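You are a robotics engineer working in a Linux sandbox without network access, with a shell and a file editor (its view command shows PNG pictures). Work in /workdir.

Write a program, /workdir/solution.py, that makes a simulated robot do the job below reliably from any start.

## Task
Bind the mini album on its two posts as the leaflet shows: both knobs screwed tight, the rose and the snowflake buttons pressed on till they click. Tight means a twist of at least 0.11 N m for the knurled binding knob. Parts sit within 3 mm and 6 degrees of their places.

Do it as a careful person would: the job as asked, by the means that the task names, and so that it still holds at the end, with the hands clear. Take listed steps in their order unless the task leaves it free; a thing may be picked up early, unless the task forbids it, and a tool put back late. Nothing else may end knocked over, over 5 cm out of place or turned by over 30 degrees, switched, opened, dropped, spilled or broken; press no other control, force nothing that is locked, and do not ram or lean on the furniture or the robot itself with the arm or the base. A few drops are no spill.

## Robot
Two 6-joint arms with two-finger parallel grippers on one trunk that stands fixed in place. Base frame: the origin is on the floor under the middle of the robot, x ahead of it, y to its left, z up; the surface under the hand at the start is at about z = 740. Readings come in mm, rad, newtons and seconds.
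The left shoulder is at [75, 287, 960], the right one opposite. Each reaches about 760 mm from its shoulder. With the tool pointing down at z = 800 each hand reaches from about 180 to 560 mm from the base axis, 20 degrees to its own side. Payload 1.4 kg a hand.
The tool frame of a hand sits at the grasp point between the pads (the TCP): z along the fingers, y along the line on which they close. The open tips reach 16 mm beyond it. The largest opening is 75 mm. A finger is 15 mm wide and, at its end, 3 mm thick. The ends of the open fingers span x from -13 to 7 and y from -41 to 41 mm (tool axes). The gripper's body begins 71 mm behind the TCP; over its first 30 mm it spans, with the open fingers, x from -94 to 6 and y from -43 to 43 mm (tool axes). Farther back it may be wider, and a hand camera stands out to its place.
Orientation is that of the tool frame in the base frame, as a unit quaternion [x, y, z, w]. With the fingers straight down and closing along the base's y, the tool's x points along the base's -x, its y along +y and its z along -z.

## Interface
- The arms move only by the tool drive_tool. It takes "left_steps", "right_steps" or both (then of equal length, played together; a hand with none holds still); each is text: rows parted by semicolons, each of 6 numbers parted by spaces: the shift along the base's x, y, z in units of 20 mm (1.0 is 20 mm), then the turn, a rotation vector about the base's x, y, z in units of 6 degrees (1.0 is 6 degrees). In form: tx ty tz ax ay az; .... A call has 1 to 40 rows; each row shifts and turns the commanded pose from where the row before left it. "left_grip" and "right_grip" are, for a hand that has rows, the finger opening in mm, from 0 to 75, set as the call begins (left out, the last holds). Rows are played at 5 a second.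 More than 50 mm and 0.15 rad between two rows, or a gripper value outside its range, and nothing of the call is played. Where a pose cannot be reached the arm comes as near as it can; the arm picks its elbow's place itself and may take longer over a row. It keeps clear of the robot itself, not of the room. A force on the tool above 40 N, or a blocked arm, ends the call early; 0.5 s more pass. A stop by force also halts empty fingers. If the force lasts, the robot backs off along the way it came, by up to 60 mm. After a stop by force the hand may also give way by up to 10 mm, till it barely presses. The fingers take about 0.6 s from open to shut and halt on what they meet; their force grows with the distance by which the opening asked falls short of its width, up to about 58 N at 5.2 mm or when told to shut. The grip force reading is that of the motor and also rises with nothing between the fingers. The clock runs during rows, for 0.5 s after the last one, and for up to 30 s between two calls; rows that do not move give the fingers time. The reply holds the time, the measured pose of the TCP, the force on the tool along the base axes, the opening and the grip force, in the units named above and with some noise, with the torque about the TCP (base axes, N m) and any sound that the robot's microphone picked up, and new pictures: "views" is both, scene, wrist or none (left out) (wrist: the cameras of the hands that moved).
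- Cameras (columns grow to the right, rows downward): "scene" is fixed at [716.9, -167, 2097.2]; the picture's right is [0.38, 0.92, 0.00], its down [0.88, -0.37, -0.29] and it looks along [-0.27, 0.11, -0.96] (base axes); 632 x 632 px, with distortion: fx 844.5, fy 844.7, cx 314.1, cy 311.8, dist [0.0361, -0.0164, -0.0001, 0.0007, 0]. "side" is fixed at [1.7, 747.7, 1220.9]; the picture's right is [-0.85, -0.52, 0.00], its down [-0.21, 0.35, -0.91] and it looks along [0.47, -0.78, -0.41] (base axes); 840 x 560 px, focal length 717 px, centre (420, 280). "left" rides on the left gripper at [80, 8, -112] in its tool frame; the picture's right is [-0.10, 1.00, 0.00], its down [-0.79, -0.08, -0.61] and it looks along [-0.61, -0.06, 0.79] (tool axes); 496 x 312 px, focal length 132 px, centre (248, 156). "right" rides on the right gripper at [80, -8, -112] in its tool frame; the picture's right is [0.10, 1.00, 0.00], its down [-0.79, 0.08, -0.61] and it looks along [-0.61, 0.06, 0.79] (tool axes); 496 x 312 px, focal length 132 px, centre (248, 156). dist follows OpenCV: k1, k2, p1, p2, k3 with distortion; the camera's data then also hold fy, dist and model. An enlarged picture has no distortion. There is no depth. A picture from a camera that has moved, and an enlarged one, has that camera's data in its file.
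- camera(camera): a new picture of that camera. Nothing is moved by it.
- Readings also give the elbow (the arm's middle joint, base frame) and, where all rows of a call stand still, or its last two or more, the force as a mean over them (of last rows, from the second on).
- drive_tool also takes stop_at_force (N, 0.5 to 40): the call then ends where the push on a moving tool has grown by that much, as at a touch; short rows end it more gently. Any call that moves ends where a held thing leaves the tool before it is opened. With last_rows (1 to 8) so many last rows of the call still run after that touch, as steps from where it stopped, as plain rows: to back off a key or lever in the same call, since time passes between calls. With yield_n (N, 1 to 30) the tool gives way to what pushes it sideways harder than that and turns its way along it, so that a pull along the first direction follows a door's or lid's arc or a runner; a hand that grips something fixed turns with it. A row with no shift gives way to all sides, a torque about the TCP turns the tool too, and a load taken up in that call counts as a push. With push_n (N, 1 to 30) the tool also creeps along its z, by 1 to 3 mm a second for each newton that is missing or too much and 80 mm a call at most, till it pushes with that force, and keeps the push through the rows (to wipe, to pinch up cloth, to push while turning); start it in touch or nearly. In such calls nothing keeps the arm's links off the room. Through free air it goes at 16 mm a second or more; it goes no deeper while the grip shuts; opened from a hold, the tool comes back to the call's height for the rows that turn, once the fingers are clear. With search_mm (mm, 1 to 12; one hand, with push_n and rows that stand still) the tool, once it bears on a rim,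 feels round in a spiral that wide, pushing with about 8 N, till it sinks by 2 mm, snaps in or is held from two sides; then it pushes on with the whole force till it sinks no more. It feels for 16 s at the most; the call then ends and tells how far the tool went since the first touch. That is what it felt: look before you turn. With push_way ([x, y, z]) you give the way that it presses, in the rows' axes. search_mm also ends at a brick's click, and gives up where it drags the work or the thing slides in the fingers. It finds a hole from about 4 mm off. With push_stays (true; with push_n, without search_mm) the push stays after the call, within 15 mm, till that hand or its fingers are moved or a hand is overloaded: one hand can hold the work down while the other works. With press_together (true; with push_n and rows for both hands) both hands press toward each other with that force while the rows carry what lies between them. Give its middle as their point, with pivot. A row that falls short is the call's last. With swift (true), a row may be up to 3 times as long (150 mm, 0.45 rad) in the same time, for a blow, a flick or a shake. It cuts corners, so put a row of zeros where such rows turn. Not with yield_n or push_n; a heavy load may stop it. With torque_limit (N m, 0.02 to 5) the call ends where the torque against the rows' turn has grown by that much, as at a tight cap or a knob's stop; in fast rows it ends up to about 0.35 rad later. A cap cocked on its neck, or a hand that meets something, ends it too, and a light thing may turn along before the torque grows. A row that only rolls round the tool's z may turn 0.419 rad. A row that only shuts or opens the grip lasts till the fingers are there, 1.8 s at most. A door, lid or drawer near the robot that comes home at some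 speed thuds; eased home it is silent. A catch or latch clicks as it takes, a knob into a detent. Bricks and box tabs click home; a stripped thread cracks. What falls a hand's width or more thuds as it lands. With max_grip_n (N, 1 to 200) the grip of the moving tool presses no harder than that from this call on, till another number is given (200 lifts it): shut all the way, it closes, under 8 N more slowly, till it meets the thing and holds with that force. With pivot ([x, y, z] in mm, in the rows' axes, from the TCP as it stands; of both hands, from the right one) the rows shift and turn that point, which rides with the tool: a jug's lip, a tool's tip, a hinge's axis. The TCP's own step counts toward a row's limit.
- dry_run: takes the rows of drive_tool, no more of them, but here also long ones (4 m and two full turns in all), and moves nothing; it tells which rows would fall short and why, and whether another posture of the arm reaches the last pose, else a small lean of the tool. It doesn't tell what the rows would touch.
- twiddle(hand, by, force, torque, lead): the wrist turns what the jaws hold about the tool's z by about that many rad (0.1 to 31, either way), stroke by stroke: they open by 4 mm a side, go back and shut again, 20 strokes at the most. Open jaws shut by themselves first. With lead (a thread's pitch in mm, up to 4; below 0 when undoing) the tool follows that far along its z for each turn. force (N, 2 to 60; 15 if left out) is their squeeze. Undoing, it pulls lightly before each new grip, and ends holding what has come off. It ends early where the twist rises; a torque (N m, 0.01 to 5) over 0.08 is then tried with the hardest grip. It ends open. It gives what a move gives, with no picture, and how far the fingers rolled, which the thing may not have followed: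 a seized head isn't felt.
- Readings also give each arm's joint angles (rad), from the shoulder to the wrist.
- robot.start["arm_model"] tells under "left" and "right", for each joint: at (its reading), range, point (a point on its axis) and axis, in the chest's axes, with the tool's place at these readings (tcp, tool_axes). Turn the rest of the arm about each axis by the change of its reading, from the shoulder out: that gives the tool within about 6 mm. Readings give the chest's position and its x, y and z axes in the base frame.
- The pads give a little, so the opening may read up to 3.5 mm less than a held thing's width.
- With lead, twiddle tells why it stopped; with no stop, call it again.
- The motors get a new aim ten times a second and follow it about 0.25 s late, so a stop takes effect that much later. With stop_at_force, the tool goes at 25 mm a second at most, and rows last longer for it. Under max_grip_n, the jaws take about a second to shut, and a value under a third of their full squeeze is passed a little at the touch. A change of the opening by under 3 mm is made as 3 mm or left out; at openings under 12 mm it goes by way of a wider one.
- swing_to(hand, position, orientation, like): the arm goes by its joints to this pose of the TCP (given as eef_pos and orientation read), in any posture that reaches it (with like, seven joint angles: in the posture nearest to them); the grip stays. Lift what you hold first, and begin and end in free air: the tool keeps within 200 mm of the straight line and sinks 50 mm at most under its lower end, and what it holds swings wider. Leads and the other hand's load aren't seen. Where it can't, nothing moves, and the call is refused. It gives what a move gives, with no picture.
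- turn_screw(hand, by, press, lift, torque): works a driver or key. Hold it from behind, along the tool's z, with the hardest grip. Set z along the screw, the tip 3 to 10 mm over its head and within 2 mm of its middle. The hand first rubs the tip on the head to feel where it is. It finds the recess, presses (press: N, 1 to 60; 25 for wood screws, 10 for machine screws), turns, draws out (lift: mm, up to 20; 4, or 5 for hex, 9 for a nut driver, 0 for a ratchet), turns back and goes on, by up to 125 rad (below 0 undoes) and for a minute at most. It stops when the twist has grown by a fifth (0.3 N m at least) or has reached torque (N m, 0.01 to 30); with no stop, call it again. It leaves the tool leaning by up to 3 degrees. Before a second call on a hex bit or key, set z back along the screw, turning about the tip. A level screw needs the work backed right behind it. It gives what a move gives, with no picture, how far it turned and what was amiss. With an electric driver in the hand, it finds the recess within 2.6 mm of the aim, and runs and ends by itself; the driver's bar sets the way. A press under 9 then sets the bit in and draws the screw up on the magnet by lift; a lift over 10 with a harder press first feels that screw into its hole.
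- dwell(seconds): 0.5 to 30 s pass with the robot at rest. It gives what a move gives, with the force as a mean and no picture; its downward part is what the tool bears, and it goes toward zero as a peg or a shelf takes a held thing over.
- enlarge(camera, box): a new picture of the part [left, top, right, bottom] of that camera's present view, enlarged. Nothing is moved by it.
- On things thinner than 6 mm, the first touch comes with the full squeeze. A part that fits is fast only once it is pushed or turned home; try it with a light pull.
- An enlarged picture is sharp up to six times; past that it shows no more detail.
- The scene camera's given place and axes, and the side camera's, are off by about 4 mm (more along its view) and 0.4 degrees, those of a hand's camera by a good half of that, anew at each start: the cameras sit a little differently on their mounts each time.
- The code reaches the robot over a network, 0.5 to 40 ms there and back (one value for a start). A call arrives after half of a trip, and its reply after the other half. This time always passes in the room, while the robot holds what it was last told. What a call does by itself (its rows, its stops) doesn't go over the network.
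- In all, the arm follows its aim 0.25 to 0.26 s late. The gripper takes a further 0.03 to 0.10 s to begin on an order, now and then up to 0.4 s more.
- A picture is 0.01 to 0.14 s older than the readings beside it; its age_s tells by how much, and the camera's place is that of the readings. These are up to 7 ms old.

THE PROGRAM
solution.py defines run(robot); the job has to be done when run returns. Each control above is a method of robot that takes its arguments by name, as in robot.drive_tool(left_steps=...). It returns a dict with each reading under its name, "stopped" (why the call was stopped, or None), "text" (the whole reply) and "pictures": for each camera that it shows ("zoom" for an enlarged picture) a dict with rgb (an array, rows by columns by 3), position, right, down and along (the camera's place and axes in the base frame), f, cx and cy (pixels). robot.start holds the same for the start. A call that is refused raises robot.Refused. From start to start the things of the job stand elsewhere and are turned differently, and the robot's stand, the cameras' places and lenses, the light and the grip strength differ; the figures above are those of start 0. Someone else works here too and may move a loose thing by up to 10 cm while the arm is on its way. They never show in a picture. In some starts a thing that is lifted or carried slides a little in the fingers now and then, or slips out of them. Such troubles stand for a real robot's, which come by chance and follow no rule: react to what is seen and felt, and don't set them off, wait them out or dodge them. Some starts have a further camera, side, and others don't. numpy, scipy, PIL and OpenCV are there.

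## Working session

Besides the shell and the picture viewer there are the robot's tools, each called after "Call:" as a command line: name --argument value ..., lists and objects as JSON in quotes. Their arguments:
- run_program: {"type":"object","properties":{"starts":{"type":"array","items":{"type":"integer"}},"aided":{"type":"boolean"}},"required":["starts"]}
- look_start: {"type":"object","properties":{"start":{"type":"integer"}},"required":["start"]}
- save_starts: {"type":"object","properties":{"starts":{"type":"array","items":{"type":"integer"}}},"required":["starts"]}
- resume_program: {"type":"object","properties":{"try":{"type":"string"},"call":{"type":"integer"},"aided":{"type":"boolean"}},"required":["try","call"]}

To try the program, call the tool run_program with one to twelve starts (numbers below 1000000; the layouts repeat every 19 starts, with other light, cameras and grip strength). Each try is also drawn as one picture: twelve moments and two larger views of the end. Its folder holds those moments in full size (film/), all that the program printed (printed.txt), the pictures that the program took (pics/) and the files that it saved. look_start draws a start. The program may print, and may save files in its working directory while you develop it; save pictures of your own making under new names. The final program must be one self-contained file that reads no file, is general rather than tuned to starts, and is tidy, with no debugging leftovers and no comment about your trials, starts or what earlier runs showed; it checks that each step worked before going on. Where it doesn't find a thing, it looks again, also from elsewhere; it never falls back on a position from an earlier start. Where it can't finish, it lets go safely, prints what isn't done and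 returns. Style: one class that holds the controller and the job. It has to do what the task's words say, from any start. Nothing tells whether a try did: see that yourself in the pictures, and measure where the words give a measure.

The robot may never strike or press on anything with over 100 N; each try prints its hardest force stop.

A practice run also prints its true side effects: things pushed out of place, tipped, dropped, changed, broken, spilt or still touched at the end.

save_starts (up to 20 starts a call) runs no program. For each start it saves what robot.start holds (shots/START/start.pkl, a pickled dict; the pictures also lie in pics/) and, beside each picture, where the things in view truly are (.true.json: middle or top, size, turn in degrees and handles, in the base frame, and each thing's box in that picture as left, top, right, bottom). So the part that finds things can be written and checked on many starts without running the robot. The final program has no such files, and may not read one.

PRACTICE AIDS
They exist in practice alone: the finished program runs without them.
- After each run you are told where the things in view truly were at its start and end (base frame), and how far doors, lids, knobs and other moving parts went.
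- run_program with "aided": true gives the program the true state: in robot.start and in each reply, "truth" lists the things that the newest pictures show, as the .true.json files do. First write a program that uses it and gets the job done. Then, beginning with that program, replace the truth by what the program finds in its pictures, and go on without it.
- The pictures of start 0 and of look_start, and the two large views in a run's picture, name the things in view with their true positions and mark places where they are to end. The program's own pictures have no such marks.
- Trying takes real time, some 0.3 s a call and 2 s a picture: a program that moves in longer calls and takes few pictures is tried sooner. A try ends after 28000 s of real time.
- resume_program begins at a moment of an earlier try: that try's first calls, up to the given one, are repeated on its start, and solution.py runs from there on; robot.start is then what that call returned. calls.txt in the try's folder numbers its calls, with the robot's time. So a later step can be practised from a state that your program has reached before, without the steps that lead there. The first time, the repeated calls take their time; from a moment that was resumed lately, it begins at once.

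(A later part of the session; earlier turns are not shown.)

```bash
cd /workdir && cat src/a_geom.py src/b_pic.py src/c_parts.py
```

```text
"""Binds the post-bound mini album: pages and spacers, cover, knobs, buttons and rose."""
from itertools import product
from types import SimpleNamespace

import cv2
import numpy as np
from scipy.spatial.transform import Rotation

# ---------------------------------------------------------------- rigid motions (mm, rad)


def rot(v):
    return cv2.Rodrigues(np.array(v, float))[0]


def rotvec(R):
    return Rotation.from_matrix(R).as_rotvec()


def frame(p=(0, 0, 0), R=None):
    T = np.eye(4)
    T[:3, 3] = p
    if R is not None:
        T[:3, :3] = R
    return T


def turn(x=0.0, y=0.0, z=0.0):
    return frame(R=rot([x, y, z]))


def inv(T):
    return frame(-T[:3, :3].T @ T[:3, 3], T[:3, :3].T)


def put(T, points):
    return np.asarray(points, float) @ T[:3, :3].T + T[:3, 3]


def twist(x):
    return frame(x[:3], rot(x[3:]))


def untwist(T):
    return np.r_[T[:3, 3], rotvec(T[:3, :3])]


def gap(A, B):
    """Shift and turn, in the outer axes, that take pose A to pose B."""
    return np.r_[B[:3, 3] - A[:3, 3], rotvec(B[:3, :3] @ A[:3, :3].T)]


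def moved(T, x):
    return frame(T[:3, 3] + x[:3], rot(x[3:]) @ T[:3, :3])


def raised(T, height):
    return frame((0, 0, height)) @ T


def heading(T):
    return np.arctan2(T[1, 0] - T[0, 1], T[0, 0] + T[1, 1])


def lying(x, y, z, yaw=0.0):
    return frame((x, y, z), rot([0, 0, yaw]))


def tilt(T):
    return np.arccos(np.clip(T[2, 2], -1, 1))


def skew(v):
    return np.array([[0, -v[2], v[1]], [v[2], 0, -v[0]], [-v[1], v[0], 0]])


def size(v):
    return float(np.linalg.norm(v))


# ---------------------------------------------------------------- pictures


def camera_pose(pic):
    axes = np.column_stack([pic['right'], pic['down'], pic['along']])
    return frame(pic['position'], Rotation.from_matrix(axes).as_matrix())


def pixels(pic, points):
    """Where points given in the camera's frame lie in the picture's array."""
    depth = np.maximum(points[..., 2], 1e-3)
    x, y = points[..., 0] / depth, points[..., 1] / depth
    if pic.get('dist') is not None:
        k1, k2, p1, p2, k3 = pic['dist']
        r = np.minimum(x * x + y * y, 1.5)
        g = 1 + k1 * r + k2 * r * r + k3 * r ** 3
        x, y = x * g + 2 * p1 * x * y + p2 * (r + 2 * x * x), y * g + p1 * (r + 2 * y * y) + 2 * p2 * x * y
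    return np.stack([pic['cx'] - .5 + pic['f'] * x, pic['cy'] - .5 + pic.get('fy', pic['f']) * y], -1)


def sample(image, uv):
    uv = uv.astype(np.float32)
    return cv2.remap(image, uv[..., 0], uv[..., 1], cv2.INTER_LINEAR, borderMode=cv2.BORDER_REPLICATE)


def in_picture(pic, uv, border=0):
    rows, cols = pic['rgb'].shape[:2]
    return ((uv > border) & (uv < np.array([cols, rows]) - 1 - border)).all(-1)


def shade(pic, solids, grow=2):
    """Mask of what convex solids (corner points in the camera's frame) hide."""
    mask = np.zeros(pic['rgb'].shape[:2], np.uint8)
    for corners in solids:
        uv = np.rint(np.clip(pixels(pic, corners), -5e3, 5e3)).astype(np.int32)
        cv2.fillConvexPoly(mask, cv2.convexHull(uv), 255)
    return cv2.dilate(mask, np.ones((2 * grow + 1,) * 2, np.uint8))


def block(x0, x1, y0, y1, z0, z1):
    return np.array([(x, y, z) for x in (x0, x1) for y in (y0, y1) for z in (z0, z1)], float)


# ---------------------------------------------------------------- edge models
# A model has one row for each point on an edge: its place (3), its tangent (3; the outside is to the right),
# how far the outline drops where the side faces the camera, a signed radius for the flank of an upright
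# rod, the change of colour outwards (3; zeros stand for any change) and a weight.

ANY, LIGHTER, DARKER = (0, 0, 0), (.33, .33, .33), (-.33, -.33, -.33)
BLUER, YELLOWER = (-.7, 0, .7), (.7, 0, -.7)


def edge(a, b, drop=0, change=ANY, weight=1, step=2.5):
    a, b = np.array(a, float), np.array(b, float)
    count = max(2, int(size(b - a) / step))
    places = a + np.outer((np.arange(count) + .5) / count, b - a)
    return np.array([[*p, *(b - a) / size(b - a), drop, 0, *change, weight] for p in places])


def chain(corners, z, cut=1, **how):
    """Edges along a counter-clockwise line of corners, leaving out `cut` at each corner."""
    corners = np.array([(x, y, z) for x, y in corners], float)
    cuts = [cut * (b - a) / size(b - a) for a, b in zip(corners, corners[1:])]
    return np.vstack([edge(a + c, b - c, **how) for a, b, c in zip(corners, corners[1:], cuts)])


def rectangle(x0, x1, y0, y1, z, **how):
    return chain([(x0, y0), (x1, y0), (x1, y1), (x0, y1), (x0, y0)], z, **how)


def ring(x, y, z, radius, count=16, drop=0, change=ANY, weight=1):
    angles = np.arange(count) * 2 * np.pi / count
    return np.array([[x + radius * c, y + radius * s, z, -s, c, 0, drop, 0, *change, weight]
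                     for c, s in zip(np.cos(angles), np.sin(angles))])


def rod(x, y, z0, z1, radius, change=ANY, weight=1, step=2):
    return np.array([[x, y, z, 0, 0, 1, 0, side * radius, *change, weight]
                     for z in np.arange(z0, z1, step) for side in (1, -1)]).reshape(-1, 12)


def contour(model, eye):
    """Places, outward normals and tangents of a model's edges as seen from `eye`."""
    places, tangents, flank = model[:, :3].copy(), model[:, 3:6], model[:, 7] != 0
    sight = eye - places
    normals = np.where(flank[:, None], np.cross(tangents, sight) * model[:, 7:8], np.cross(tangents, (0, 0, 1)))
    normals /= np.linalg.norm(normals, axis=1)[:, None]
    places[:, 2] -= model[:, 6] * ((sight * normals).sum(1) > 0)
    return places + normals * np.abs(model[:, 7:8]), normals, tangents


def outline(pic, model, T):
    places, normals, tangents = contour(model, inv(T)[:3, 3])
    uv = pixels(pic, put(T, places))
    t = pixels(pic, put(T, places + .1 * tangents)) - uv
    t /= np.linalg.norm(t, axis=1)[:, None] + 1e-12
    n = np.c_[t[:, 1], -t[:, 0]]
    n *= np.sign(((pixels(pic, put(T, places + .1 * normals)) - uv) * n).sum(1))[:, None]
    return places, uv, n, t


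def edges_near(image, model, uv, n, t, reach):
    """Offsets and strengths of the picture's edges along each model point's normal."""
    s = np.arange(-reach - 2, reach + 2.01, .5)
    line = uv[:, None] + s[None, :, None] * n[:, None]
    profile = sum(sample(image, line + k * t[:, None]) for k in (-1, 0, 1)) / 3
    slope = (profile[:, 4:] - profile[:, :-4]) / 2
    change = model[:, 8:11]
    m = np.where(change.any(1)[:, None], np.einsum('nsc,nc->ns', slope, change), np.linalg.norm(slope, axis=2) / 1.7)
    before, here, after = m[:, :-2], m[:, 1:-1], m[:, 2:]
    peak = (here >= before) & (here > after) & (here > 2)
    offsets = s[3:-3] + .25 * (before - after) / np.minimum(before - 2 * here + after, -1e-6)
    return offsets, np.where(peak, here, 0)


def fit_edges(pic, model, T, prior=None, reaches=(8, 5, 3, 2, 2), hidden=None, mean=None):
    """Refines the pose T (in the camera's frame) of an edge model; `prior` is the information on `mean`."""
    image = cv2.GaussianBlur(pic['rgb'].astype(np.float32), (0, 0), .6)
    prior = np.diag([1e-3] * 3 + [10] * 3) if prior is None else prior
    mean, each = T if mean is None else mean, np.arange(len(model))
    for reach in reaches:
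        places, uv, n, t = outline(pic, model, T)
        offsets, strength = edges_near(image, model, uv, n, t, reach)
        visible = in_picture(pic, uv, 3)
        if hidden is not None:
            visible &= sample(hidden, uv[:, None])[:, 0] == 0
        J = np.stack([((pixels(pic, put(T @ twist(e * h), places)) - uv) * n).sum(1) / h
                      for e, h in zip(np.eye(6), [.01] * 3 + [1e-4] * 3)], 1)
        scale, x, x0 = max(.45, reach / 4), np.zeros(6), untwist(inv(T) @ mean)
        for _ in range(6):
            d = offsets - (J @ x)[:, None]
            best = np.argmax(np.sqrt(strength) / (1 + (d / (2 * scale)) ** 2), 1)
            r, m = d[each, best], strength[each, best]
            w = visible * model[:, 11] * m / (m + 6) / (1 + (r / scale) ** 2) ** 2 / (2 * scale) ** 2
            info = (J.T * w) @ J
            x = x + np.linalg.solve(info + prior, (J.T * w) @ r + prior @ (x0 - x))
        T = T @ twist(x)
    good = visible & (m > 0) & (np.abs(r) < 1)
    return SimpleNamespace(T=T, info=info, share=good.sum() / max(visible.sum(), 1), score=float(w.sum()),
                           uv=uv, n=n, r=r, J=J, visible=visible, good=good)


def best_fit(pic, model, T, shifts, **how):
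    """The best of several fits that start from T shifted in its own axes."""
    return max((fit_edges(pic, model, T @ frame(shift), **how) for shift in shifts), key=lambda fit: fit.score)


def rectify(pic, T, half, step):
    """Picture places of a square grid in the plane z = 0 of T (in the camera's frame)."""
    x, y = np.meshgrid(*[np.arange(-half, half + 1e-6, step)] * 2, indexing='ij')
    return pixels(pic, put(T, np.stack([x, y, 0 * x], -1)))


def search_edges(pic, model, T, z, span, yaws, step=1.0, hidden=None):
    """Best match of a model shifted by up to `span` and turned by `yaws` in its own level plane."""
    model, eye = model[model[:, 7] == 0], inv(T)[:3, 3]
    places, normals, _ = contour(model, eye)
    places = eye + (places - eye) * ((z - eye[2]) / (places[:, 2] - eye[2]))[:, None]
    radius = np.ceil(np.linalg.norm(places[:, :2], axis=1).max() / step + 2) * step
    span = np.ceil(span / step) * step
    uv = rectify(pic, T @ frame((0, 0, z)), radius + span, step)
    visible = in_picture(pic, uv)
    if hidden is not None:
        visible &= sample(hidden, uv) == 0
    image = cv2.GaussianBlur(sample(pic['rgb'].astype(np.float32), uv), (0, 0), .8)
    gx, gy = cv2.Sobel(image, -1, 0, 1) / 8, cv2.Sobel(image, -1, 1, 0) / 8
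    field = np.dstack([(gx * gx - gy * gy).sum(2), 2 * (gx * gy).sum(2)])
    field *= (visible / ((gx * gx + gy * gy).sum(2) + 60))[..., None]
    field = cv2.GaussianBlur(field, (0, 0), .8)
    best = (-9, T)
    for yaw in yaws:
        cells = np.rint(((places @ rot([0, 0, yaw]).T)[:, :2] + radius) / step).astype(int)
        angle = 2 * (np.arctan2(normals[:, 1], normals[:, 0]) + yaw)
        template = np.zeros((int(round(2 * radius / step)) + 1,) * 2 + (2,), np.float32)
        np.add.at(template, tuple(cells.T), np.c_[np.cos(angle), np.sin(angle)] * model[:, 11:])
        score = cv2.matchTemplate(field, template, cv2.TM_CCORR) / model[:, 11].sum()
        i, j = np.unravel_index(score.argmax(), score.shape)
        if score[i, j] > best[0]:
            best = (score[i, j], T @ lying(i * step - span, j * step - span, 0, yaw))
    return best


# ---------------------------------------------------------------- the things of the job
# Each part's frame has its origin under its middle, x towards the bound edge and y along it.

TABLE, RAILS = 740.0, 752.0
POSTS = np.array([(20.5, 36, 45), (20.5, -36, 45)])
TABS = {'purple': -40, 'teal': -20, 'white': 0, 'red': 20, 'green': 40}
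HOLES = {'spacer': 0, 'cover': 17, **dict.fromkeys(TABS, 17)}
# How the colour changes from a sheet's face to whatever lies beside it.
FACES = {'purple': (0, .7, -.7), 'teal': (.8, -.4, -.4), 'white': DARKER, 'red': (-.7, .7, 0), 'green': (.7, -.7, 0),
         'cover': YELLOWER}


def jig_model(stack=0.0):
    rows = [rectangle(-49.6, 49.6, -79.5, 79.5, -1.2, cut=4, drop=10.1, change=BLUER, weight=.4)]
    for s in (1, -1):
        bracket = s * np.array([(31.5, 40), (37.03, 40), (37.03, 63.53), (-37.03, 63.53), (-37.03, 40), (-31.5, 40)])
        rows += [chain(bracket, 3, cut=.7, drop=3, change=LIGHTER, step=2),
                 edge((30.45 * s, -38 * s, 2.5), (30.45 * s, 38 * s, 2.5), change=YELLOWER),
                 rod(20.5, 36 * s, stack + 6, 37, 2.2, change=BLUER, weight=.4),
                 ring(0, 71.9 * s, -.1, 3.1, change=YELLOWER)]
    return np.vstack(rows)


def sheet_model(kind):
    if kind == 'spacer':
        return np.vstack([rectangle(-8, 8, -55, 55, 4, cut=2, drop=drop, step=2, weight=.6) for drop in (0, 4)]
                         + [ring(0, y, 4, 2.82, weight=1.5) for y in (36, -36)])
    face = FACES[kind]
    rim = np.vstack([rectangle(-25, 25, -55, 55, 2.5, cut=4, drop=2.5, weight=.5),
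                     rectangle(-25, 25, -55, 55, 2.5, cut=4, change=face)])
    holes = [ring(17, y, 2.5, 2.85, change=np.negative(face), weight=1.5) for y in (36, -36)]
    if kind == 'cover':
        return np.vstack([rim, *holes])
    y = TABS[kind]
    rim = rim[(rim[:, 0] > -24) | (np.abs(rim[:, 1] - y) > 11)]
    tab = edge((-32, y + 7, 2.5), (-32, y - 7, 2.5), change=face, step=2)
    pad = rectangle(-21, 5, -44, 44, 6.5, change=ANY if kind == 'white' else DARKER, weight=.6)
    return np.vstack([rim, tab, pad, *holes])


def finger_model(width):
    """Outline of both fingertips in the tool's frame."""
    half, rows = width / 2 + .1, []
    corners = np.array([(-22.5, half, -2), (-6.7, half, 16), (4.4, half, 16), (4.4, half + 2.7, 16), (4.4, half + 6.3, -4)])
    for a, b in zip(corners, corners[1:]):
        cut = (b - a) / size(b - a) / 2
        rows += [edge(a + cut, b - cut, change=LIGHTER, step=1),
                 edge((b - cut) * (1, -1, 1), (a + cut) * (1, -1, 1), change=LIGHTER, step=1)]
    return np.vstack(rows)


# A finger in two convex pieces, from its inner face outwards.
FINGER = [np.array([(x, y, z) for z, back, front, thick in slices for x in (back, front) for y in (0, thick)])
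          for slices in (((16, -6.7, 4.4, 2.7), (-8, -28, 5, 7.5)), ((-8, -28, 5, 7.5), (-72, -85, 7, 32)))]
FINGER_CORNER = np.array([4.4, 0, 16])

# ---------------------------------------------------------------- the arms

JOINTS = [0, 1, 3, 4, 5, 6]
FRICTION = np.array([6, 14, 11, 11, 8, 8]) / 1000
PLAY = np.array([2.7, 1.4, 1.1, .4, 1.2, .3]) / 1000
# Doubt about what the readings hide: the stand, joint zeros, sag, play, the tool's seat, and a local rest.
DOUBT = np.r_[[15] * 3, [.008] * 3, [.05] * 6, [.02] * 6, [.001] * 6, [1.5] * 3, [.004] * 3, .5, .5, .6, [.0015] * 3]
ELBOW_LIMIT = .6
FINGERS_DOWN = np.diag([-1., 1, -1, 1])
CLEAR = 825.0
CALIBRATION_VIEWS = [(-20, 30, 75, 20, 0), (-45, 40, 70, 0, 15), (0, 30, 62, 30, -15), (-10, 0, 70, 10, -5),
                     (-10, 0, 110, 25, 20)]


def grip_pose(side, alpha, beta=0.0, at=(0, 0, -4)):
    """The tool in a part's frame, closing along x and leant by alpha to its camera's side and by beta backwards.

    The fingers' lowest corners are as deep as `at`, and their faces are centred on it.
    """
    lean = turn(y=-beta) @ turn(x=-alpha * side) @ turn(z=-side * np.pi / 2) @ FINGERS_DOWN
    return frame(np.add(at, (0, side * (7.5 - 8.6 * alpha), 0))) @ lean @ frame(-FINGER_CORNER)


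def sheet_grip(part, side, alpha, beta, tip, stack):
    """A grip across a sheet, or None if the table or the stack is in its way.

    Leant far back, the hand takes a page between its near edge and its pad, with the far finger on the page.
    `release` is the height of the holes at which the near finger comes down on what lies below.
    """
    spacer, sine = part.kind == 'spacer', np.sin(beta)
    by_pad = beta > .15 and part.kind in TABS
    near = -8 if spacer else -32 if part.kind == 'white' else -25
    far, top = (8, 4) if spacer else (5, 6.5) if by_pad else (25, 2.5)
    width = (far - near) * np.cos(beta) + top * sine
    room = top + part.pose[2, 3] - TABLE - (width + 5) * sine
    overlap = min(room, 4 if by_pad else top + (4 if beta < .06 and not spacer else 1.5))
    drop = overlap - top + width * sine + (HOLES[part.kind] - near) * np.sin(tip)
    release = stack + max(drop + (4 if spacer else -4 if stack > 3 else 0), 1.5 + 38 * np.sin(tip) * (not spacer))
    if overlap < min(3, top) - .01 or release > POSTS[0, 2] - 5:
        return None
    at = (far + overlap * np.tan(beta) - width / 2 * np.cos(beta), {'teal': 4, 'red': -4}.get(part.kind, 0),
          top - overlap - width / 2 * sine)
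    return SimpleNamespace(pose=grip_pose(side, alpha, beta, at), width=width, tip=tip, release=release,
                           press=2.5 if by_pad or overlap == room else 0, by_pad=by_pad, leans=(alpha, beta, tip))


def new_part(kind, pose):
    if kind == 'spacer':
        solids = [block(-8, 8, -55, 55, 0, 4)]
    else:
        solids = [block(-25, 25, -55, 55, 0, 2.5), block(-21, 5, -44, 44, 0, 6.5)]
        if kind in TABS:
            solids.append(block(-32, -25, TABS[kind] - 9.5, TABS[kind] + 9.5, 0, 2.5))
    return SimpleNamespace(kind=kind, pose=pose, solids=solids)
```

```bash
cd /workdir && cat src/d_arm.py
```

```text
class AlbumBinder:
    """Controller and job. The world frame is the base frame as the scene camera sees it."""

    def __init__(self, robot):
        self.robot = robot
        self.reading = robot.start
        self.left, self.right = self.new_arm('left', 1), self.new_arm('right', -1)
        self.jig, self.stack = None, 2.5

    def trace(self, *what):
        pass

    # ------------------------------------------------------------ kinematics

    def new_arm(self, name, side):
        start = self.robot.start
        model, chest = start['arm_model'][name], frame(start['chest position'])
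        axes = np.array(model['axis'])[JOINTS]
        tool_axes = Rotation.from_matrix(np.array(model['tool_axes']).T).as_matrix()
        arm = SimpleNamespace(
            name=name, side=side, zero=np.array(model['at'])[JOINTS], range=np.array(model['range'])[JOINTS],
            points=put(chest, np.array(model['point'])[JOINTS]), axes=axes / np.linalg.norm(axes, axis=1)[:, None],
            home=chest @ frame(model['tcp'], tool_axes), play=np.zeros(6), way=np.zeros(6), grip=75.0,
            held=None, part=None,
            hidden=np.r_[np.zeros(18), -PLAY, np.zeros(12)], doubt=np.diag(DOUBT ** 2), looked_from=None,
            lag=np.c_[np.zeros(6), FRICTION, np.zeros(6)], lag_doubt=np.array([np.diag([.008, .002, .008]) ** 2] * 6))
        arm.q, arm.command = arm.zero.copy(), arm.home.copy()
        arm.picture = start['pictures'][name]
        arm.mount = inv(arm.home) @ camera_pose(arm.picture)
        return arm

    @staticmethod
    def linkage(arm, q):
        """Tool pose that the motors read at q, its Jacobian, and the lever of the hand's weight on each joint."""
        R, t, axes, points = np.eye(3), np.zeros(3), np.zeros((6, 3)), np.zeros((6, 3))
        for i in range(6):
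            axes[i], points[i] = R @ arm.axes[i], R @ arm.points[i] + t
            R = R @ rot(arm.axes[i] * (q[i] - arm.zero[i]))
            t = points[i] - R @ arm.points[i]
        T = frame(t, R) @ arm.home
        lever = np.cross(axes, put(T, (-44, 0, -140)) - points)[:, 2] / 400
        return T, np.vstack([np.cross(axes, T[:3, 3] - points).T, axes.T]), lever

    def true_tool(self, arm, q, play):
        """Where the tool truly is at motor angles q, with the Jacobians by q and by the hidden errors."""
        stand, zero, sag, slack, seat, rest = arm.hidden.reshape(6, 6)
        lever = self.linkage(arm, q)[2]
        T, J, _ = self.linkage(arm, q + zero + sag * lever + slack * play)
        swing = T[:3, 3] - arm.points[0]
        T = moved(T @ twist(seat + rest), np.r_[stand[:3] + np.cross(stand[3:], swing), stand[3:]])
        by_stand, by_seat = np.eye(6), np.kron(np.eye(2), T[:3, :3])
        by_stand[:3, 3:] = -skew(swing)
        return T, J, np.hstack([by_stand, J, J * lever, J * play, by_seat, by_seat])

    def tool(self, arm):
        return self.true_tool(arm, arm.q, arm.play)[0]

    def solve(self, arm, target, q, play=None):
        """Motor angles near q for a true pose, or for a read pose if no play is given; and the miss in mm."""
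        weight = np.array([1, 1, 1, 200, 200, 200.])
        for _ in range(40):
            T, J = (self.linkage(arm, q) if play is None else self.true_tool(arm, q, play))[:2]
            error, J = gap(T, target) * weight, J * weight[:, None]
            if size(error) < .02:
                break
            step = np.linalg.solve(J.T @ J + (4 + 3 * size(error)) * np.eye(6), J.T @ error)
            q = np.clip(q + step / max(1, np.abs(step).max() / .4), arm.range[:, 0] + .03, arm.range[:, 1] - .03)
        return q, size(error)

    def elbow(self, arm, *poses):
        """The least bend of the elbow over these poses; zero if one is out of reach."""
        q = np.array([np.arctan2(300 - arm.side * poses[0][1, 3], poses[0][0, 3] - 60), .8, 1.3, .9, 1.4, -1.])
        bends = []
        for T in poses:
            q, miss = self.solve(arm, T, q, np.zeros(6))
            if miss > .5:
                return 0
            bends.append(q[2])
        return min(bends)

    def note(self, reply):
        """Takes in a reply: the motor angles that best suit both the joint and the pose readings."""
        self.reading = reply
        weight = np.array([5, 5, 5, 1000, 1000, 1000.])
        for arm in (self.left, self.right):
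            q = self.read(arm, 'joint angles')[JOINTS]
            T, J, _ = self.linkage(arm, q)
            pose = frame(self.read(arm, 'eef_pos'), Rotation.from_quat(self.read(arm, 'orientation')).as_matrix())
            J = J * weight[:, None]
            q += np.linalg.solve(J.T @ J + 1e6 * np.eye(6), J.T @ (weight * gap(T, pose)))
            arm.play = np.clip(arm.play + np.where(np.abs(q - arm.q) > .001, q - arm.q, 0) / .0027, -1, 1)
            arm.q = q
        return reply

    def read(self, arm, what):
        return np.array(self.reading[f'{arm.name}_{what}'])

    # ------------------------------------------------------------ motion

    def send(self, arm, commands, grip=None, **options):
        """Plays commanded motor angles, five a second."""
        rows, last = [], arm.command
        for q in commands:
            T = self.linkage(arm, q)[0]
            step = gap(last, T)
            count = int(max(size(step[:3]) / 48, size(step[3:]) / .145)) + 1
            rows += [np.r_[step[:3] / 20, np.degrees(step[3:]) / 6] / count] * count
            last = T
        if grip is not None:
            arm.grip = options[arm.name + '_grip'] = float(np.clip(grip, 0, 75))
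        for first in range(0, len(rows), 40):
            options[arm.name + '_steps'] = ';'.join(' '.join(f'{v:.6f}' for v in row) for row in rows[first:first + 40])
            reply = self.note(self.robot.drive_tool(**options))
            if reply['stopped']:
                arm.command = self.linkage(arm, arm.q)[0]
                return reply['stopped']
        arm.command = last
        return None

    def lead(self, arm, q, way):
        """How far the command must lie ahead of q, against friction and weight, when the joints move that way."""
        return (arm.lag * np.c_[np.ones(6), way, self.linkage(arm, q)[2]]).sum(1)

    def learn_lag(self, arm, command, way):
        _, J, lever = self.linkage(arm, arm.q)
        features, scatter = np.c_[np.ones(6), way, lever], np.linalg.norm(np.linalg.pinv(J)[:, :3], axis=1)
        for j in np.flatnonzero(np.abs(way) == 1):
            f, P = features[j], arm.lag_doubt[j] + np.diag([.0007 ** 2, 0, 0])
            gain = P @ f / (f @ P @ f + .003 ** 2 + scatter[j] ** 2)
            arm.lag[j] += gain * np.clip(command[j] - arm.q[j] - arm.lag[j] @ f, -.012, .012)
            arm.lag_doubt[j] = P - np.outer(gain, f @ P)

    def follow(self, arm, poses, grip=None, free=True, **options):
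        """Leads the tool through true poses, one each fifth of a second."""
        q, way, commands, went = arm.q, arm.way, [], np.zeros(6)
        for T in poses:
            ahead = self.solve(arm, T, q, way)[0]
            way = np.clip(way + (ahead - q) / .004, -1, 1)
            went = np.where(went * (ahead - q) < 0, 0, went) + ahead - q
            q = ahead
            commands.append(q + self.lead(arm, q, way))
        stopped = self.send(arm, commands + commands[-1:], grip, **options)
        arm.way = way
        if free and not stopped:
            self.learn_lag(arm, commands[-1], np.where(np.abs(went) > .025, way, 0))
        return stopped

    def glide(self, arm, *targets, speed=200, **options):
        """Straight moves through the targets, eased at both ends."""
        corners = [self.tool(arm), *targets]
        legs = [gap(a, b) for a, b in zip(corners, corners[1:])]
        ends = np.cumsum([0] + [max(size(leg[:3]), 250 * size(leg[3:]), 1e-3) for leg in legs])
        count = int(ends[-1] / speed * 5 * 1.4) + 4
        poses = []
        for t in np.arange(1, count + 1) / count:
            s = ends[-1] * t * t * (3 - 2 * t)
            i = min(np.searchsorted(ends, s, 'right'), len(legs)) - 1
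            poses.append(moved(corners[i], legs[i] * (s - ends[i]) / (ends[i + 1] - ends[i])))
        return self.follow(arm, poses, **options)

    def hold_still(self, arm, rows=1, **options):
        command = self.solve(arm, arm.command, arm.q)[0]
        return self.send(arm, [command] * rows, **options)

    def swing_onto(self, arm, point, goal, joints):
        """Motor angles that take `point` (a pose in the tool's frame) to the goal when only these joints move.

        The shoulder alone answers for the height, two more joints for the place, a fourth for the heading.
        """
        q, play = arm.q.copy(), arm.play.copy()
        play[1], rows = 1, {1: [2], 3: [0, 1, 2], 4: [0, 1, 2, 5]}[len(joints)]
        for _ in range(3):
            T, J, _ = self.true_tool(arm, q, play)
            J[:3] -= skew(T[:3, :3] @ point[:3, 3]) @ J[3:]
            miss = gap(T @ point, goal)
            q[joints] += np.linalg.solve(J[rows][:, joints], miss[rows])
        return q, miss, J

    def aim(self, arm, point, goal, spread=0, height=6, tolerance=.55):
        """Sets the wrist so that lowering the shoulder alone takes `point` onto the goal.

        The joints stick and slip by a millimetre or so; those that are off are backed off and eased in again.
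        """
        posture = self.solve(arm, raised(goal, height) @ inv(point), arm.q, arm.play)[0]
        trim, count = np.zeros(6), np.zeros(6)
        for attempt in range(9):
            miss = self.swing_onto(arm, point, goal, [1])[1]
            above = (self.tool(arm) @ point)[2, 3] - goal[2, 3]
            if max(size(miss[:2]), spread * abs(miss[5])) < tolerance + .07 * attempt and 1.5 < above < height + 5:
                break
            q, _, J = self.swing_onto(arm, point, goal, [1, 3, 4, 5] if spread else [1, 3, 4])
            q[1] += height / J[2, 1]
            effect = np.abs(q - arm.q) * (np.linalg.norm(J[:2] - np.outer(J[:2, 1], J[2]) / J[2, 1], axis=0)
                                          + spread * np.abs(J[5]))
            moving = effect > min(.6 * tolerance, .99 * effect.max())
            moving[1] = not 3 < above < height + 4
            way = np.where(J[2] > 0, -1, 1) * moving
            q = np.where(moving, q - (way - arm.play) * arm.hidden[18:24], np.clip(arm.q, posture - .008, posture + .008))
            command, back = q + self.lead(arm, q, way) + trim * moving, way * (2 * arm.lag[:, 1] + .014)
            self.send(arm, [command - back * share for share in (1, 1, .6, .3, .12, .04, 0, 0)])
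            arm.play[moving], arm.way = way[moving], way * 1.0
            count += moving
            trim += np.clip(q - arm.q, -.008, .008) * moving / (count + 1.5)
            self.trace('aim', arm, dict(miss=miss, above=above, off=(arm.q - q) * 1e3, moving=moving))
        return self.swing_onto(arm, point, goal, [1])[1]

    def dip(self, arm, point, goal, depth):
        """Lowers the shoulder alone, towards `depth` under the goal; gives the height reached over the goal."""
        start, end = arm.q, self.swing_onto(arm, point, raised(goal, -depth), [1])[0]
        arm.way = np.eye(6)[1]
        steps = [start + (end - start) * share for share in (.3, .65, 1, 1)]
        self.send(arm, [q + self.lead(arm, q, arm.way) for q in steps])
        return (self.tool(arm) @ point)[2, 3] - goal[2, 3]

    # ------------------------------------------------------------ looking with a hand camera

    def zoom(self, arm, points, margin=8):
        """Enlarged picture of the hand camera around points given in its frame."""
        uv = pixels(arm.picture, np.asarray(points))
        full = np.array(arm.picture['rgb'].shape[1::-1])
        half = full / 2 * np.clip(((np.ptp(uv, axis=0) + 2 * margin) / full).max(), 1 / 6, 1)
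        middle = np.clip((uv.min(0) + uv.max(0)) / 2, half, full - half)
        box = [int(round(v)) for v in (*(middle - half), *(middle + half))]
        return self.robot.enlarge(camera=arm.name, box=box)['pictures']['zoom']

    def camera(self, arm):
        return self.tool(arm) @ arm.mount

    def finger_solids(self, arm):
        width = float(self.read(arm, 'width'))
        return [put(inv(arm.mount), (piece + (0, width / 2, 0)) * (1, side, 1)) for piece in FINGER for side in (1, -1)]

    def age_calibration(self, arm):
        """The local rest of the calibration holds only near the place where it was seen."""
        here = self.linkage(arm, arm.q)[0]
        way = gap(here, here if arm.looked_from is None else arm.looked_from)
        keep = np.r_[np.ones(30), [np.exp(-(3 + size(way[:3]) + 200 * size(way[3:])) / 80)] * 6]
        arm.hidden *= keep
        arm.doubt = arm.doubt * np.outer(keep, keep) + np.diag((1 - keep ** 2) * DOUBT ** 2)
        arm.looked_from = here

    def sight_jacobian(self, arm, seen):
        """World pose of a thing seen at `seen`, and how the hidden errors move it in its own axes."""
        T, _, H = self.true_tool(arm, arm.q, arm.play)
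        world = T @ arm.mount @ seen
        carry = np.eye(6)
        carry[:3, 3:] = -skew(world[:3, 3] - T[:3, 3])
        return world, np.kron(np.eye(2), world[:3, :3].T) @ carry @ H

    def calibrate(self, arm, fit, known, free=()):
        """Corrects the hidden errors by a thing seen whose pose is known, but for the `free` components."""
        noise = np.linalg.inv(fit.info + 1e-6 * np.eye(6)) + np.diag([.1] * 3 + [.0008] * 3) ** 2
        used = [i for i in range(6) if i not in free]
        before = arm.hidden.copy()
        for _ in range(3):
            world, H = self.sight_jacobian(arm, fit.T)
            target = lying(*world[:2, 3], known[2, 3], heading(world)) if free else known
            H = H[used]
            gain = arm.doubt @ H.T @ np.linalg.inv(H @ arm.doubt @ H.T + noise[np.ix_(used, used)])
            arm.hidden = before + gain @ (untwist(inv(world) @ target)[used] + H @ (arm.hidden - before))
        arm.doubt = arm.doubt - gain @ H @ arm.doubt
```

```bash
cd /workdir && cat src/e_sheets.py; cat devbase.py; cat solution.py; cat build.py; cat tmp/stat.py
```

```text
    def centre_fingers(self, arm):
        """Finds the open fingertips in the hand camera, which tells how the camera truly sits."""
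        T, width = inv(arm.mount), float(self.read(arm, 'width'))
        pic = self.zoom(arm, put(T, block(-10, 5, -width / 2 - 8, width / 2 + 8, -15, 18)), 3)
        fit = best_fit(pic, finger_model(width), T, [(x, y, 0) for x in (-3, 0, 3) for y in (-3, 0, 3)],
                       prior=np.diag([1e-3] * 3 + [1e6] * 3), reaches=(12, 8, 5, 3, 2))
        self.trace('fingers', arm, pic, fit, T)
        if fit.share > .75:
            arm.mount = inv(fit.T)
        return fit.share > .75

    def obstacles(self, arm):
        """What hides things from the hand camera: the fingers, what they hold, and the stack on the jig."""
        solids = self.finger_solids(arm)
        if arm.held is not None:
            solids += [put(inv(arm.mount) @ arm.held, solid) for solid in arm.part.solids]
        return solids

    def look_at_jig(self, arm, lost=False):
        """Corrects the arm's calibration by a look at the jig."""
        self.age_calibration(arm)
        model, T = jig_model(self.stack), inv(self.camera(arm)) @ self.jig
        pic = self.zoom(arm, put(T, block(-50, 50, -80, 80, 0, 0)), 25 if lost else 6)
        stack = [put(T, block(-29, 29, -55, 55, 2.5, self.stack + 4))] * (self.stack > 3)
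        hidden = shade(pic, self.obstacles(arm) + stack)
        leans = ((0, 0), (.09, 0), (-.09, 0), (0, .09), (0, -.09)) if lost else ((0, 0),)
        guesses = [inv(arm.mount) @ turn(x, y) @ arm.mount @ T @ frame((0, 0, z))
                   for x, y in leans for z in ((0, -8, 8) if lost else (0, -4, 4))]
        span, yaws = (40, np.arange(-3, 4) * .05) if lost else (10, (-.02, 0, .02))
        found = [search_edges(pic, model, guess, 2, span, yaws, 2 if lost else 1, hidden) for guess in guesses]
        starts = [T] + [pose for _, pose in sorted(found, key=lambda item: -item[0])[:3]]
        fit = max((fit_edges(pic, model, start, hidden=hidden, reaches=(8, 5, 3, 2, 2)) for start in starts),
                  key=lambda fit: fit.score)
        self.trace('jig', arm, pic, fit, T, hidden)
        seen = fit.share > .7 and fit.score > 30
        if seen:
            self.calibrate(arm, fit, self.jig)
        return seen

    def lean_for(self, arm, place, alpha, heights=(0,)):
        """The least forward lean with which the hand gets to these heights over a place."""
        for beta in np.radians(np.arange(0, 50, 2)):
            G = grip_pose(arm.side, alpha, beta)
            if self.elbow(arm, *[raised(place, h) @ G for h in heights]) > .7:
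                break
        return G

    def calibrate_on_jig(self, arm):
        centred, seen = False, 0
        for x, y, z, alpha, yaw in CALIBRATION_VIEWS:
            place = self.jig @ lying(x, y * arm.side, z, np.radians(yaw) * arm.side)
            self.glide(arm, place @ self.lean_for(arm, place, np.radians(alpha)), grip=75)
            centred = centred or self.centre_fingers(arm)
            seen += self.look_at_jig(arm, lost=seen < 3)
        return seen >= 3

    def look_at_sheet(self, arm, part, span):
        """Finds a lying sheet within `span` of where it is thought to be."""
        self.age_calibration(arm)
        model, T = sheet_model(part.kind), inv(self.camera(arm)) @ part.pose
        pic = self.zoom(arm, put(T, np.vstack(part.solids)), 3 + span * .7)
        hidden = shade(pic, self.finger_solids(arm))
        start = search_edges(pic, model, T, 2.5, span, np.arange(-4, 5) * .03, hidden=hidden)[1]
        fit = best_fit(pic, model, start, [(0, y, 0) for y in (-2.5, 0, 2.5)], hidden=hidden,
                       prior=np.diag([.01] * 3 + [3000] * 2 + [10]))
        self.trace(part.kind, arm, pic, fit, T, hidden)
        if fit.share < .6:
            return False
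        self.calibrate(arm, fit, part.pose, (0, 1, 5))
        seen = self.camera(arm) @ fit.T
        part.pose = lying(*seen[:2, 3], part.pose[2, 3], heading(seen))
        return True

    def look_at_held(self, arm, afresh=False):
        """Finds how the held sheet sits in the fingers. Its distance is told well only against the bare table."""
        model, T = sheet_model(arm.part.kind), inv(arm.mount) @ arm.held
        pic = self.zoom(arm, put(T, np.vstack(arm.part.solids)), 6)
        hidden, prior = shade(pic, self.finger_solids(arm)), np.diag([.01] * 3 + [100, 100, 100])
        sight = inv(T)[:3, 3] / size(T[:3, 3])
        prior[:3, :3] += np.outer(sight, sight) * (.5 if afresh else 100)
        starts = [T @ frame((0, y, z)) for y, z in ((0, 0), (-2, 2), (2, -2), (-2, -2), (2, 2), (0, 5), (0, -5))]
        starts += [T @ turn(x, y) for x, y in ((.08, 0), (-.08, 0), (0, -.15), (0, -.3))]
        fits = [fit_edges(pic, model, start, prior, hidden=hidden, mean=T) for start in starts]
        fit = max(fits, key=lambda fit: fit.score + 2 * (fit is fits[0]))
        self.trace('held', arm, pic, fit, T, hidden)
        if fit.share > .7:
            arm.held = arm.mount @ fit.T
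        return fit.share > .7

    def hover(self, arm, part, height, grip):
        """Travels, clear of the posts, to where the hand camera sees a part well."""
        view = raised(part.pose, height) @ self.lean_for(arm, part.pose, .3, [height])
        self.travel(arm, view, grip=grip)

    def travel(self, arm, target, **options):
        here = self.tool(arm)
        corners = [T if T[2, 3] > CLEAR else raised(T, CLEAR - T[2, 3]) for T in (here, target)]
        return self.glide(arm, *corners, target, **options)

    def camera_clear(self, arm, tool):
        """Whether the hand camera stays above the album and whatever stands beside the work."""
        camera = (tool @ arm.mount)[:3, 3]
        over_jig = (np.abs(put(inv(self.jig), camera)[:2]) < (65, 90)).all()
        return camera[2] > (830 if over_jig else 816 if abs(camera[1]) > 320 else 795)

    def plan_sheet_grip(self, arm, part, onto=None):
        """The most upright grip that reaches the sheet, and the posts or another place, with the elbow well bent."""
        best, options = None, []
        for alpha, beta, tip in product((20, 25, 30, 35), (0, 3, 6, 8, 12, 16, 20, 24), (0, 3, 6)[:1 if onto is not None else 3]):
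            grip = sheet_grip(part, arm.side, *np.radians((alpha, beta, tip)), self.stack if onto is None else 0)
            if grip:
                grip.cost = ((alpha - 20) / 8) ** 2 + beta / 4 + 2 * grip.by_pad + tip / 1.5
                options.append(grip)
        for grip in sorted(options, key=lambda grip: grip.cost):
            if best and grip.cost > best.cost:
                break
            over = self.jig @ frame(POSTS.mean(0) + (0, 0, 8)) @ turn(y=-grip.tip) @ frame((-HOLES[part.kind], 0, 0))
            taking, giving = part.pose @ grip.pose, (over if onto is None else onto) @ grip.pose
            bends = self.elbow(arm, taking, raised(taking, 15)), self.elbow(arm, giving)
            grip.cost += 50 * max(0, .8 - bends[0]) ** 2 + 50 * max(0, (1.05 if onto is None else .8) - bends[1]) ** 2
            grip.bends = bends
            if min(bends) > .45 and self.camera_clear(arm, taking) and (not best or grip.cost < best.cost):
                best = grip
        if best:
            self.trace('plan', arm, dict(leans=np.degrees(best.leans), cost=best.cost, bends=best.bends, release=best.release))
        return best

    def take_sheet(self, arm, part, grip):
        self.glide(arm, raised(part.pose, 15) @ grip.pose, grip=grip.width + 14)
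        self.look_at_sheet(arm, part, 6)
        target = raised(part.pose, -grip.press) @ grip.pose
        self.glide(arm, target, speed=60, free=False)
        self.trace('down', arm, dict(miss=gap(target, self.tool(arm))))
        self.hold_still(arm, 3, grip=0, max_grip_n=32)
        self.trace('shut', arm, dict(miss=gap(target, self.tool(arm)), w=self.read(arm, 'width') - grip.width))
        held = inv(self.tool(arm)) @ part.pose
        arm.part, arm.held = part, frame((0, inv(grip.pose)[1, 3] - held[1, 3], 0)) @ held
        self.glide(arm, raised(self.tool(arm), 30), speed=100)
        return self.look_at_held(arm, afresh=True)

    def thread_sheet(self, arm, grip):
        """Puts the held sheet's holes over the posts and takes it down; gives how high it is left above its goal."""
        holes, depth = frame((HOLES[arm.part.kind], 0, 0)), POSTS[0, 2] - grip.release
        tips = self.jig @ frame(POSTS.mean(0)) @ turn(y=-grip.tip)

        def over(height, shift=(0, 0)):
            return frame((*shift, height)) @ tips @ inv(arm.held @ holes)

        def offset():
            return (self.tool(arm) @ arm.held @ holes - tips)[:3, 3]

        self.travel(arm, over(16))
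        for attempt in range(14):
            self.look_at_held(arm)
            self.glide(arm, over(7), speed=60)
            if not self.look_at_jig(arm):
                self.look_at_jig(arm, lost=True)
            miss = self.aim(arm, arm.held @ holes, tips, spread=36)
            z = self.dip(arm, arm.held @ holes, tips, 6)
            self.trace('dip', arm, dict(miss=miss, z=z))
            if z < -2:
                shift, caught = np.zeros(2), 0
                while caught < (4 if z < -5 else 2) and z > 2.5 - depth:
                    goal = max(-depth, z - (7 if z > -12 else 40))
                    if caught:
                        shift = np.clip(shift - .6 * offset()[:2], -2, 2)
                        self.follow(arm, [over(goal + 1.5, shift + 1.2 * np.array([np.cos(a), np.sin(a)]) * (a < 9))
                                          for a in np.arange(11)], free=False)
                    else:
                        self.glide(arm, over(goal, shift), speed=40, free=False)
                    caught, z = (caught + 1) * (offset()[2] > goal + 3), offset()[2]
                    self.trace('deeper', arm, dict(offset=offset(), goal=goal, z=z))
                if z < -min(5.5, depth - 2):
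                    return z + depth
            self.glide(arm, over(14), speed=60, free=False)
        return None

    def let_go(self, arm, rise=35):
        """Takes the load off the arm, opens the fingers and lifts the hand."""
        here = self.tool(arm)
        arm.way = np.zeros(6)
        self.send(arm, [arm.q + self.lead(arm, arm.q, arm.way)] * 2)
        self.hold_still(arm, 2, grip=self.read(arm, 'width') + 11)
        arm.held = arm.part = None
        self.glide(arm, raised(here, rise), speed=100, free=False)
from album import *
from dbg import *
import copy
rad=np.radians
JIG={0:(490,-50),1:(540,-100),2:(490,50),3:(440,0),4:(440,0),5:(440,0),6:(440,-100),7:(540,0),8:(440,50),9:(440,50),10:(440,-100),11:(490,-50),12:(440,0),13:(490,50),14:(440,-100),15:(490,50),16:(440,-50),17:(490,50),18:(440,0)}
JIG={k:(v[0]-3.5,v[1]-5) for k,v in JIG.items()}
START=int(os.getcwd().split('start')[-1].split('_')[0]) if 'start' in os.getcwd() else 0
def say(*a):
    with open('log.txt','a') as f: print(*a,file=f)
class Dev(AlbumBinder):
    n=0
    def trace(s,tag,arm,pic=None,fit=None,T=None,hidden=None,**kw):
        if isinstance(pic,dict) and 'rgb' not in pic: return say('  ',tag,*[f'{k}={sixd(v) if k=="miss" else np.round(np.array(v)*1,2)}' for k,v in pic.items()])
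        s.n+=1
        if pic is not None: save(f'd{s.n:03d}_{tag}.jpg',draw(pic,[fit] if fit else [],hidden=hidden))
        a=copy.copy(arm); a.picture=None
        dump('log.pkl',dict(n=s.n,tag=tag,arm=copy.deepcopy(a),pic=pic,fit=fit,T=T,hidden=hidden,tool=s.tool(arm),width=float(s.read(arm,'width')),stack=s.stack,jig=s.jig,**kw))
        if fit: say(f'[{s.n}]',tag,arm.name,'%.2f %d'%(fit.share,fit.score),sixd(untwist(inv(T)@fit.T)))
    def show(s,arm,tag,T=None):
        say(tag,'t=%.1f'%s.reading['t'],'err',sixd(gap(T,s.tool(arm))) if T is not None else '','F',s.read(arm,'force'),'w',s.read(arm,'width'),s.read(arm,'grasp_force'),s.reading['stopped'] or '')
    def park(s,a): s.glide(a,frame((230,330*a.side,930))@grip_pose(a.side,rad(15)),grip=75)
    def truth(s,word): return sorted([t for t in s.robot.start['truth'] if word in t['name']],key=lambda t:t['centre'][0])
    def sheet(s,t): return lying(*t['centre'][:2],752,rad(t['yaw']+90))@frame((3.5 if 'page' in t['name'] else 0,0,0))
def guarded(f):
    import traceback
    try: f()
    except Exception: say(traceback.format_exc())
import sys; sys.path.insert(0,'/workdir')
from devbase import *
class X(Dev):
    def job(s):
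        s.jig=lying(*JIG[START%19],752); L,R=s.left,s.right
        for a in (L,R): s.park(a)
        for a in (R,L):
            s.calibrate_on_jig(a); s.park(a)
        spacers=[new_part('spacer',s.sheet(t)) for t in s.truth('spacer')][::-1]
        order=[]; free=[]
        for k,sp in zip(('purple','teal','white','red','green'),spacers): order+=[new_part(k,s.sheet(s.truth(k)[0])),sp]
        order.append(new_part('cover',s.sheet(s.truth('cover')[0])))
        rest=lambda a: s.glide(a,raised(s.tool(a),25),frame((330,280*a.side,900))@grip_pose(a.side,rad(15)))
        for part in order:
            sp=part.kind=='spacer'; a=R if sp else L
            say('=====',part.kind,'t=%.0f'%s.reading['t'])
            seat=s.jig@frame((20.5 if sp else 3.5,0,s.stack))
            s.hover(a,part,55,40 if sp else 72); s.look_at_sheet(a,part,18)
            g=s.plan_sheet_grip(a,part)
            if g is None and not sp:
                place=min(free,key=lambda P:P[1,3]+P[0,3]); say('relay')
                g=s.plan_sheet_grip(a,part,place); s.take_sheet(a,part,g); s.glide(a,raised(place,25)@inv(a.held),raised(place,2)@inv(a.held)); s.let_go(a); rest(a)
                a=R; part.pose=place; s.hover(a,part,55,72); s.look_at_sheet(a,part,18); g=s.plan_sheet_grip(a,part)
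            if not sp: free.append(part.pose)
            s.take_sheet(a,part,g)
            left=s.thread_sheet(a,g); say('left',left)
            if left is None: say('FAILED'); return
            s.let_go(a)
            s.stack+=4 if sp else 2.5
            s.look_at_jig(a)
            T0=inv(s.camera(a))@seat; pic=s.zoom(a,put(T0,block(-35,35,-60,60,0,42)),3); hid=shade(pic,s.finger_solids(a))
            f=fit_edges(pic,sheet_model(part.kind),T0,np.diag([1,1,1,1e4,1e3,1e3]),(4,3,2),hid); s.trace('seated',a,pic,f,T0,hid,kind=part.kind)
            rest(a)
def run(robot): guarded(X(robot).job)
import glob
open('/workdir/album.py','w').write(''.join(open(f).read() for f in sorted(glob.glob('/workdir/src/*.py'))))
import sys,re,glob
for d in sorted(glob.glob(f'/workdir/runs/{sys.argv[1]}_start*')):
    print(d.split('/')[-1]); out=''
    for l in open(d+'/log.txt'):
        if l.startswith('====='): print(out) if out else None; out=l.split()[1].ljust(7); n=0
        elif ' plan ' in l: out+=' '+'/'.join('%d'%float(x) for x in re.findall(r'=([-\d.]+)',l))
        elif ' aim ' in l: n+=1
        elif ' dip ' in l: out+=f' | {n} aims dip {l.split("z=")[1].strip()}'; n=0
        elif ' deeper ' in l: out+=' > '+l.split('z=')[1].strip()
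        elif l.startswith('lowered'): out+='  low '+' '.join(l.split('[')[1].split()[:3])
        elif 'seated' in l: out+='  seat '+l.split(None,3)[3].strip()
    print(out)
```

```bash
cd /workdir && cat > tmp/stat.py <<'EOF'
import sys,re,glob
for d in sorted(glob.glob(f'/workdir/runs/{sys.argv[1]}_start*')):
    print(d.split('/')[-1]); out=''; n=0
    for l in open(d+'/log.txt'):
        if l.startswith('====='): print(out) if out else None; out=l.split()[1].ljust(7); n=0
        elif ' plan ' in l: out+=' '+'/'.join('%d'%float(x) for x in re.findall(r'[-\d.]+',l.split('[')[1].split(']')[0]))
        elif ' shut ' in l: out+=' dw'+l.split('w=')[1].strip()
        elif ' aim ' in l: n+=1
        elif ' dip ' in l: out+=f' | {n}a {float(l.split("z=")[1]):.1f}'; n=0
        elif ' deeper ' in l: out+='>%.0f'%float(l.split('z=')[1])
        elif l.startswith('left'): out+=' L'+l.split()[1][:4]
        elif 'seated' in l: out+='  seat '+l.split(None,3)[3].strip()
        elif l.startswith(('relay','FAILED','Trace')): out+=' '+l.strip()
    print(out)
EOF
cat dbg.py; python build.py
```

```text
import numpy as np, cv2, pickle, os
np.set_printoptions(precision=2,suppress=True,linewidth=190)
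def save(path,im): cv2.imwrite(path,np.ascontiguousarray(im[...,::-1]))
def draw(p,fits,k=2,hidden=None):
    im=cv2.resize(p['rgb'],None,fx=k,fy=k,interpolation=cv2.INTER_CUBIC)
    if hidden is not None: im[cv2.resize(cv2.morphologyEx(hidden,cv2.MORPH_GRADIENT,np.ones((2,2))),None,fx=k,fy=k)>160]=(255,255,0)
    for f in fits:
        for uv,ok,g in zip(f.uv,f.visible,f.good):
            if ok: cv2.circle(im,tuple(np.rint(((uv+.5)*k-.5)*8).astype(int).tolist()),6,(0,255,0) if g else (255,0,0),-1,cv2.LINE_AA,3)
    return im
def dump(name,obj):
    with open(name,'ab') as f: pickle.dump(obj,f)
def undump(name):
    out=[]
    with open(name,'rb') as f:
        while True:
            try: out.append(pickle.load(f))
            except EOFError: return out
def sixd(x): return np.r_[x[:3],np.degrees(x[3:])]
```

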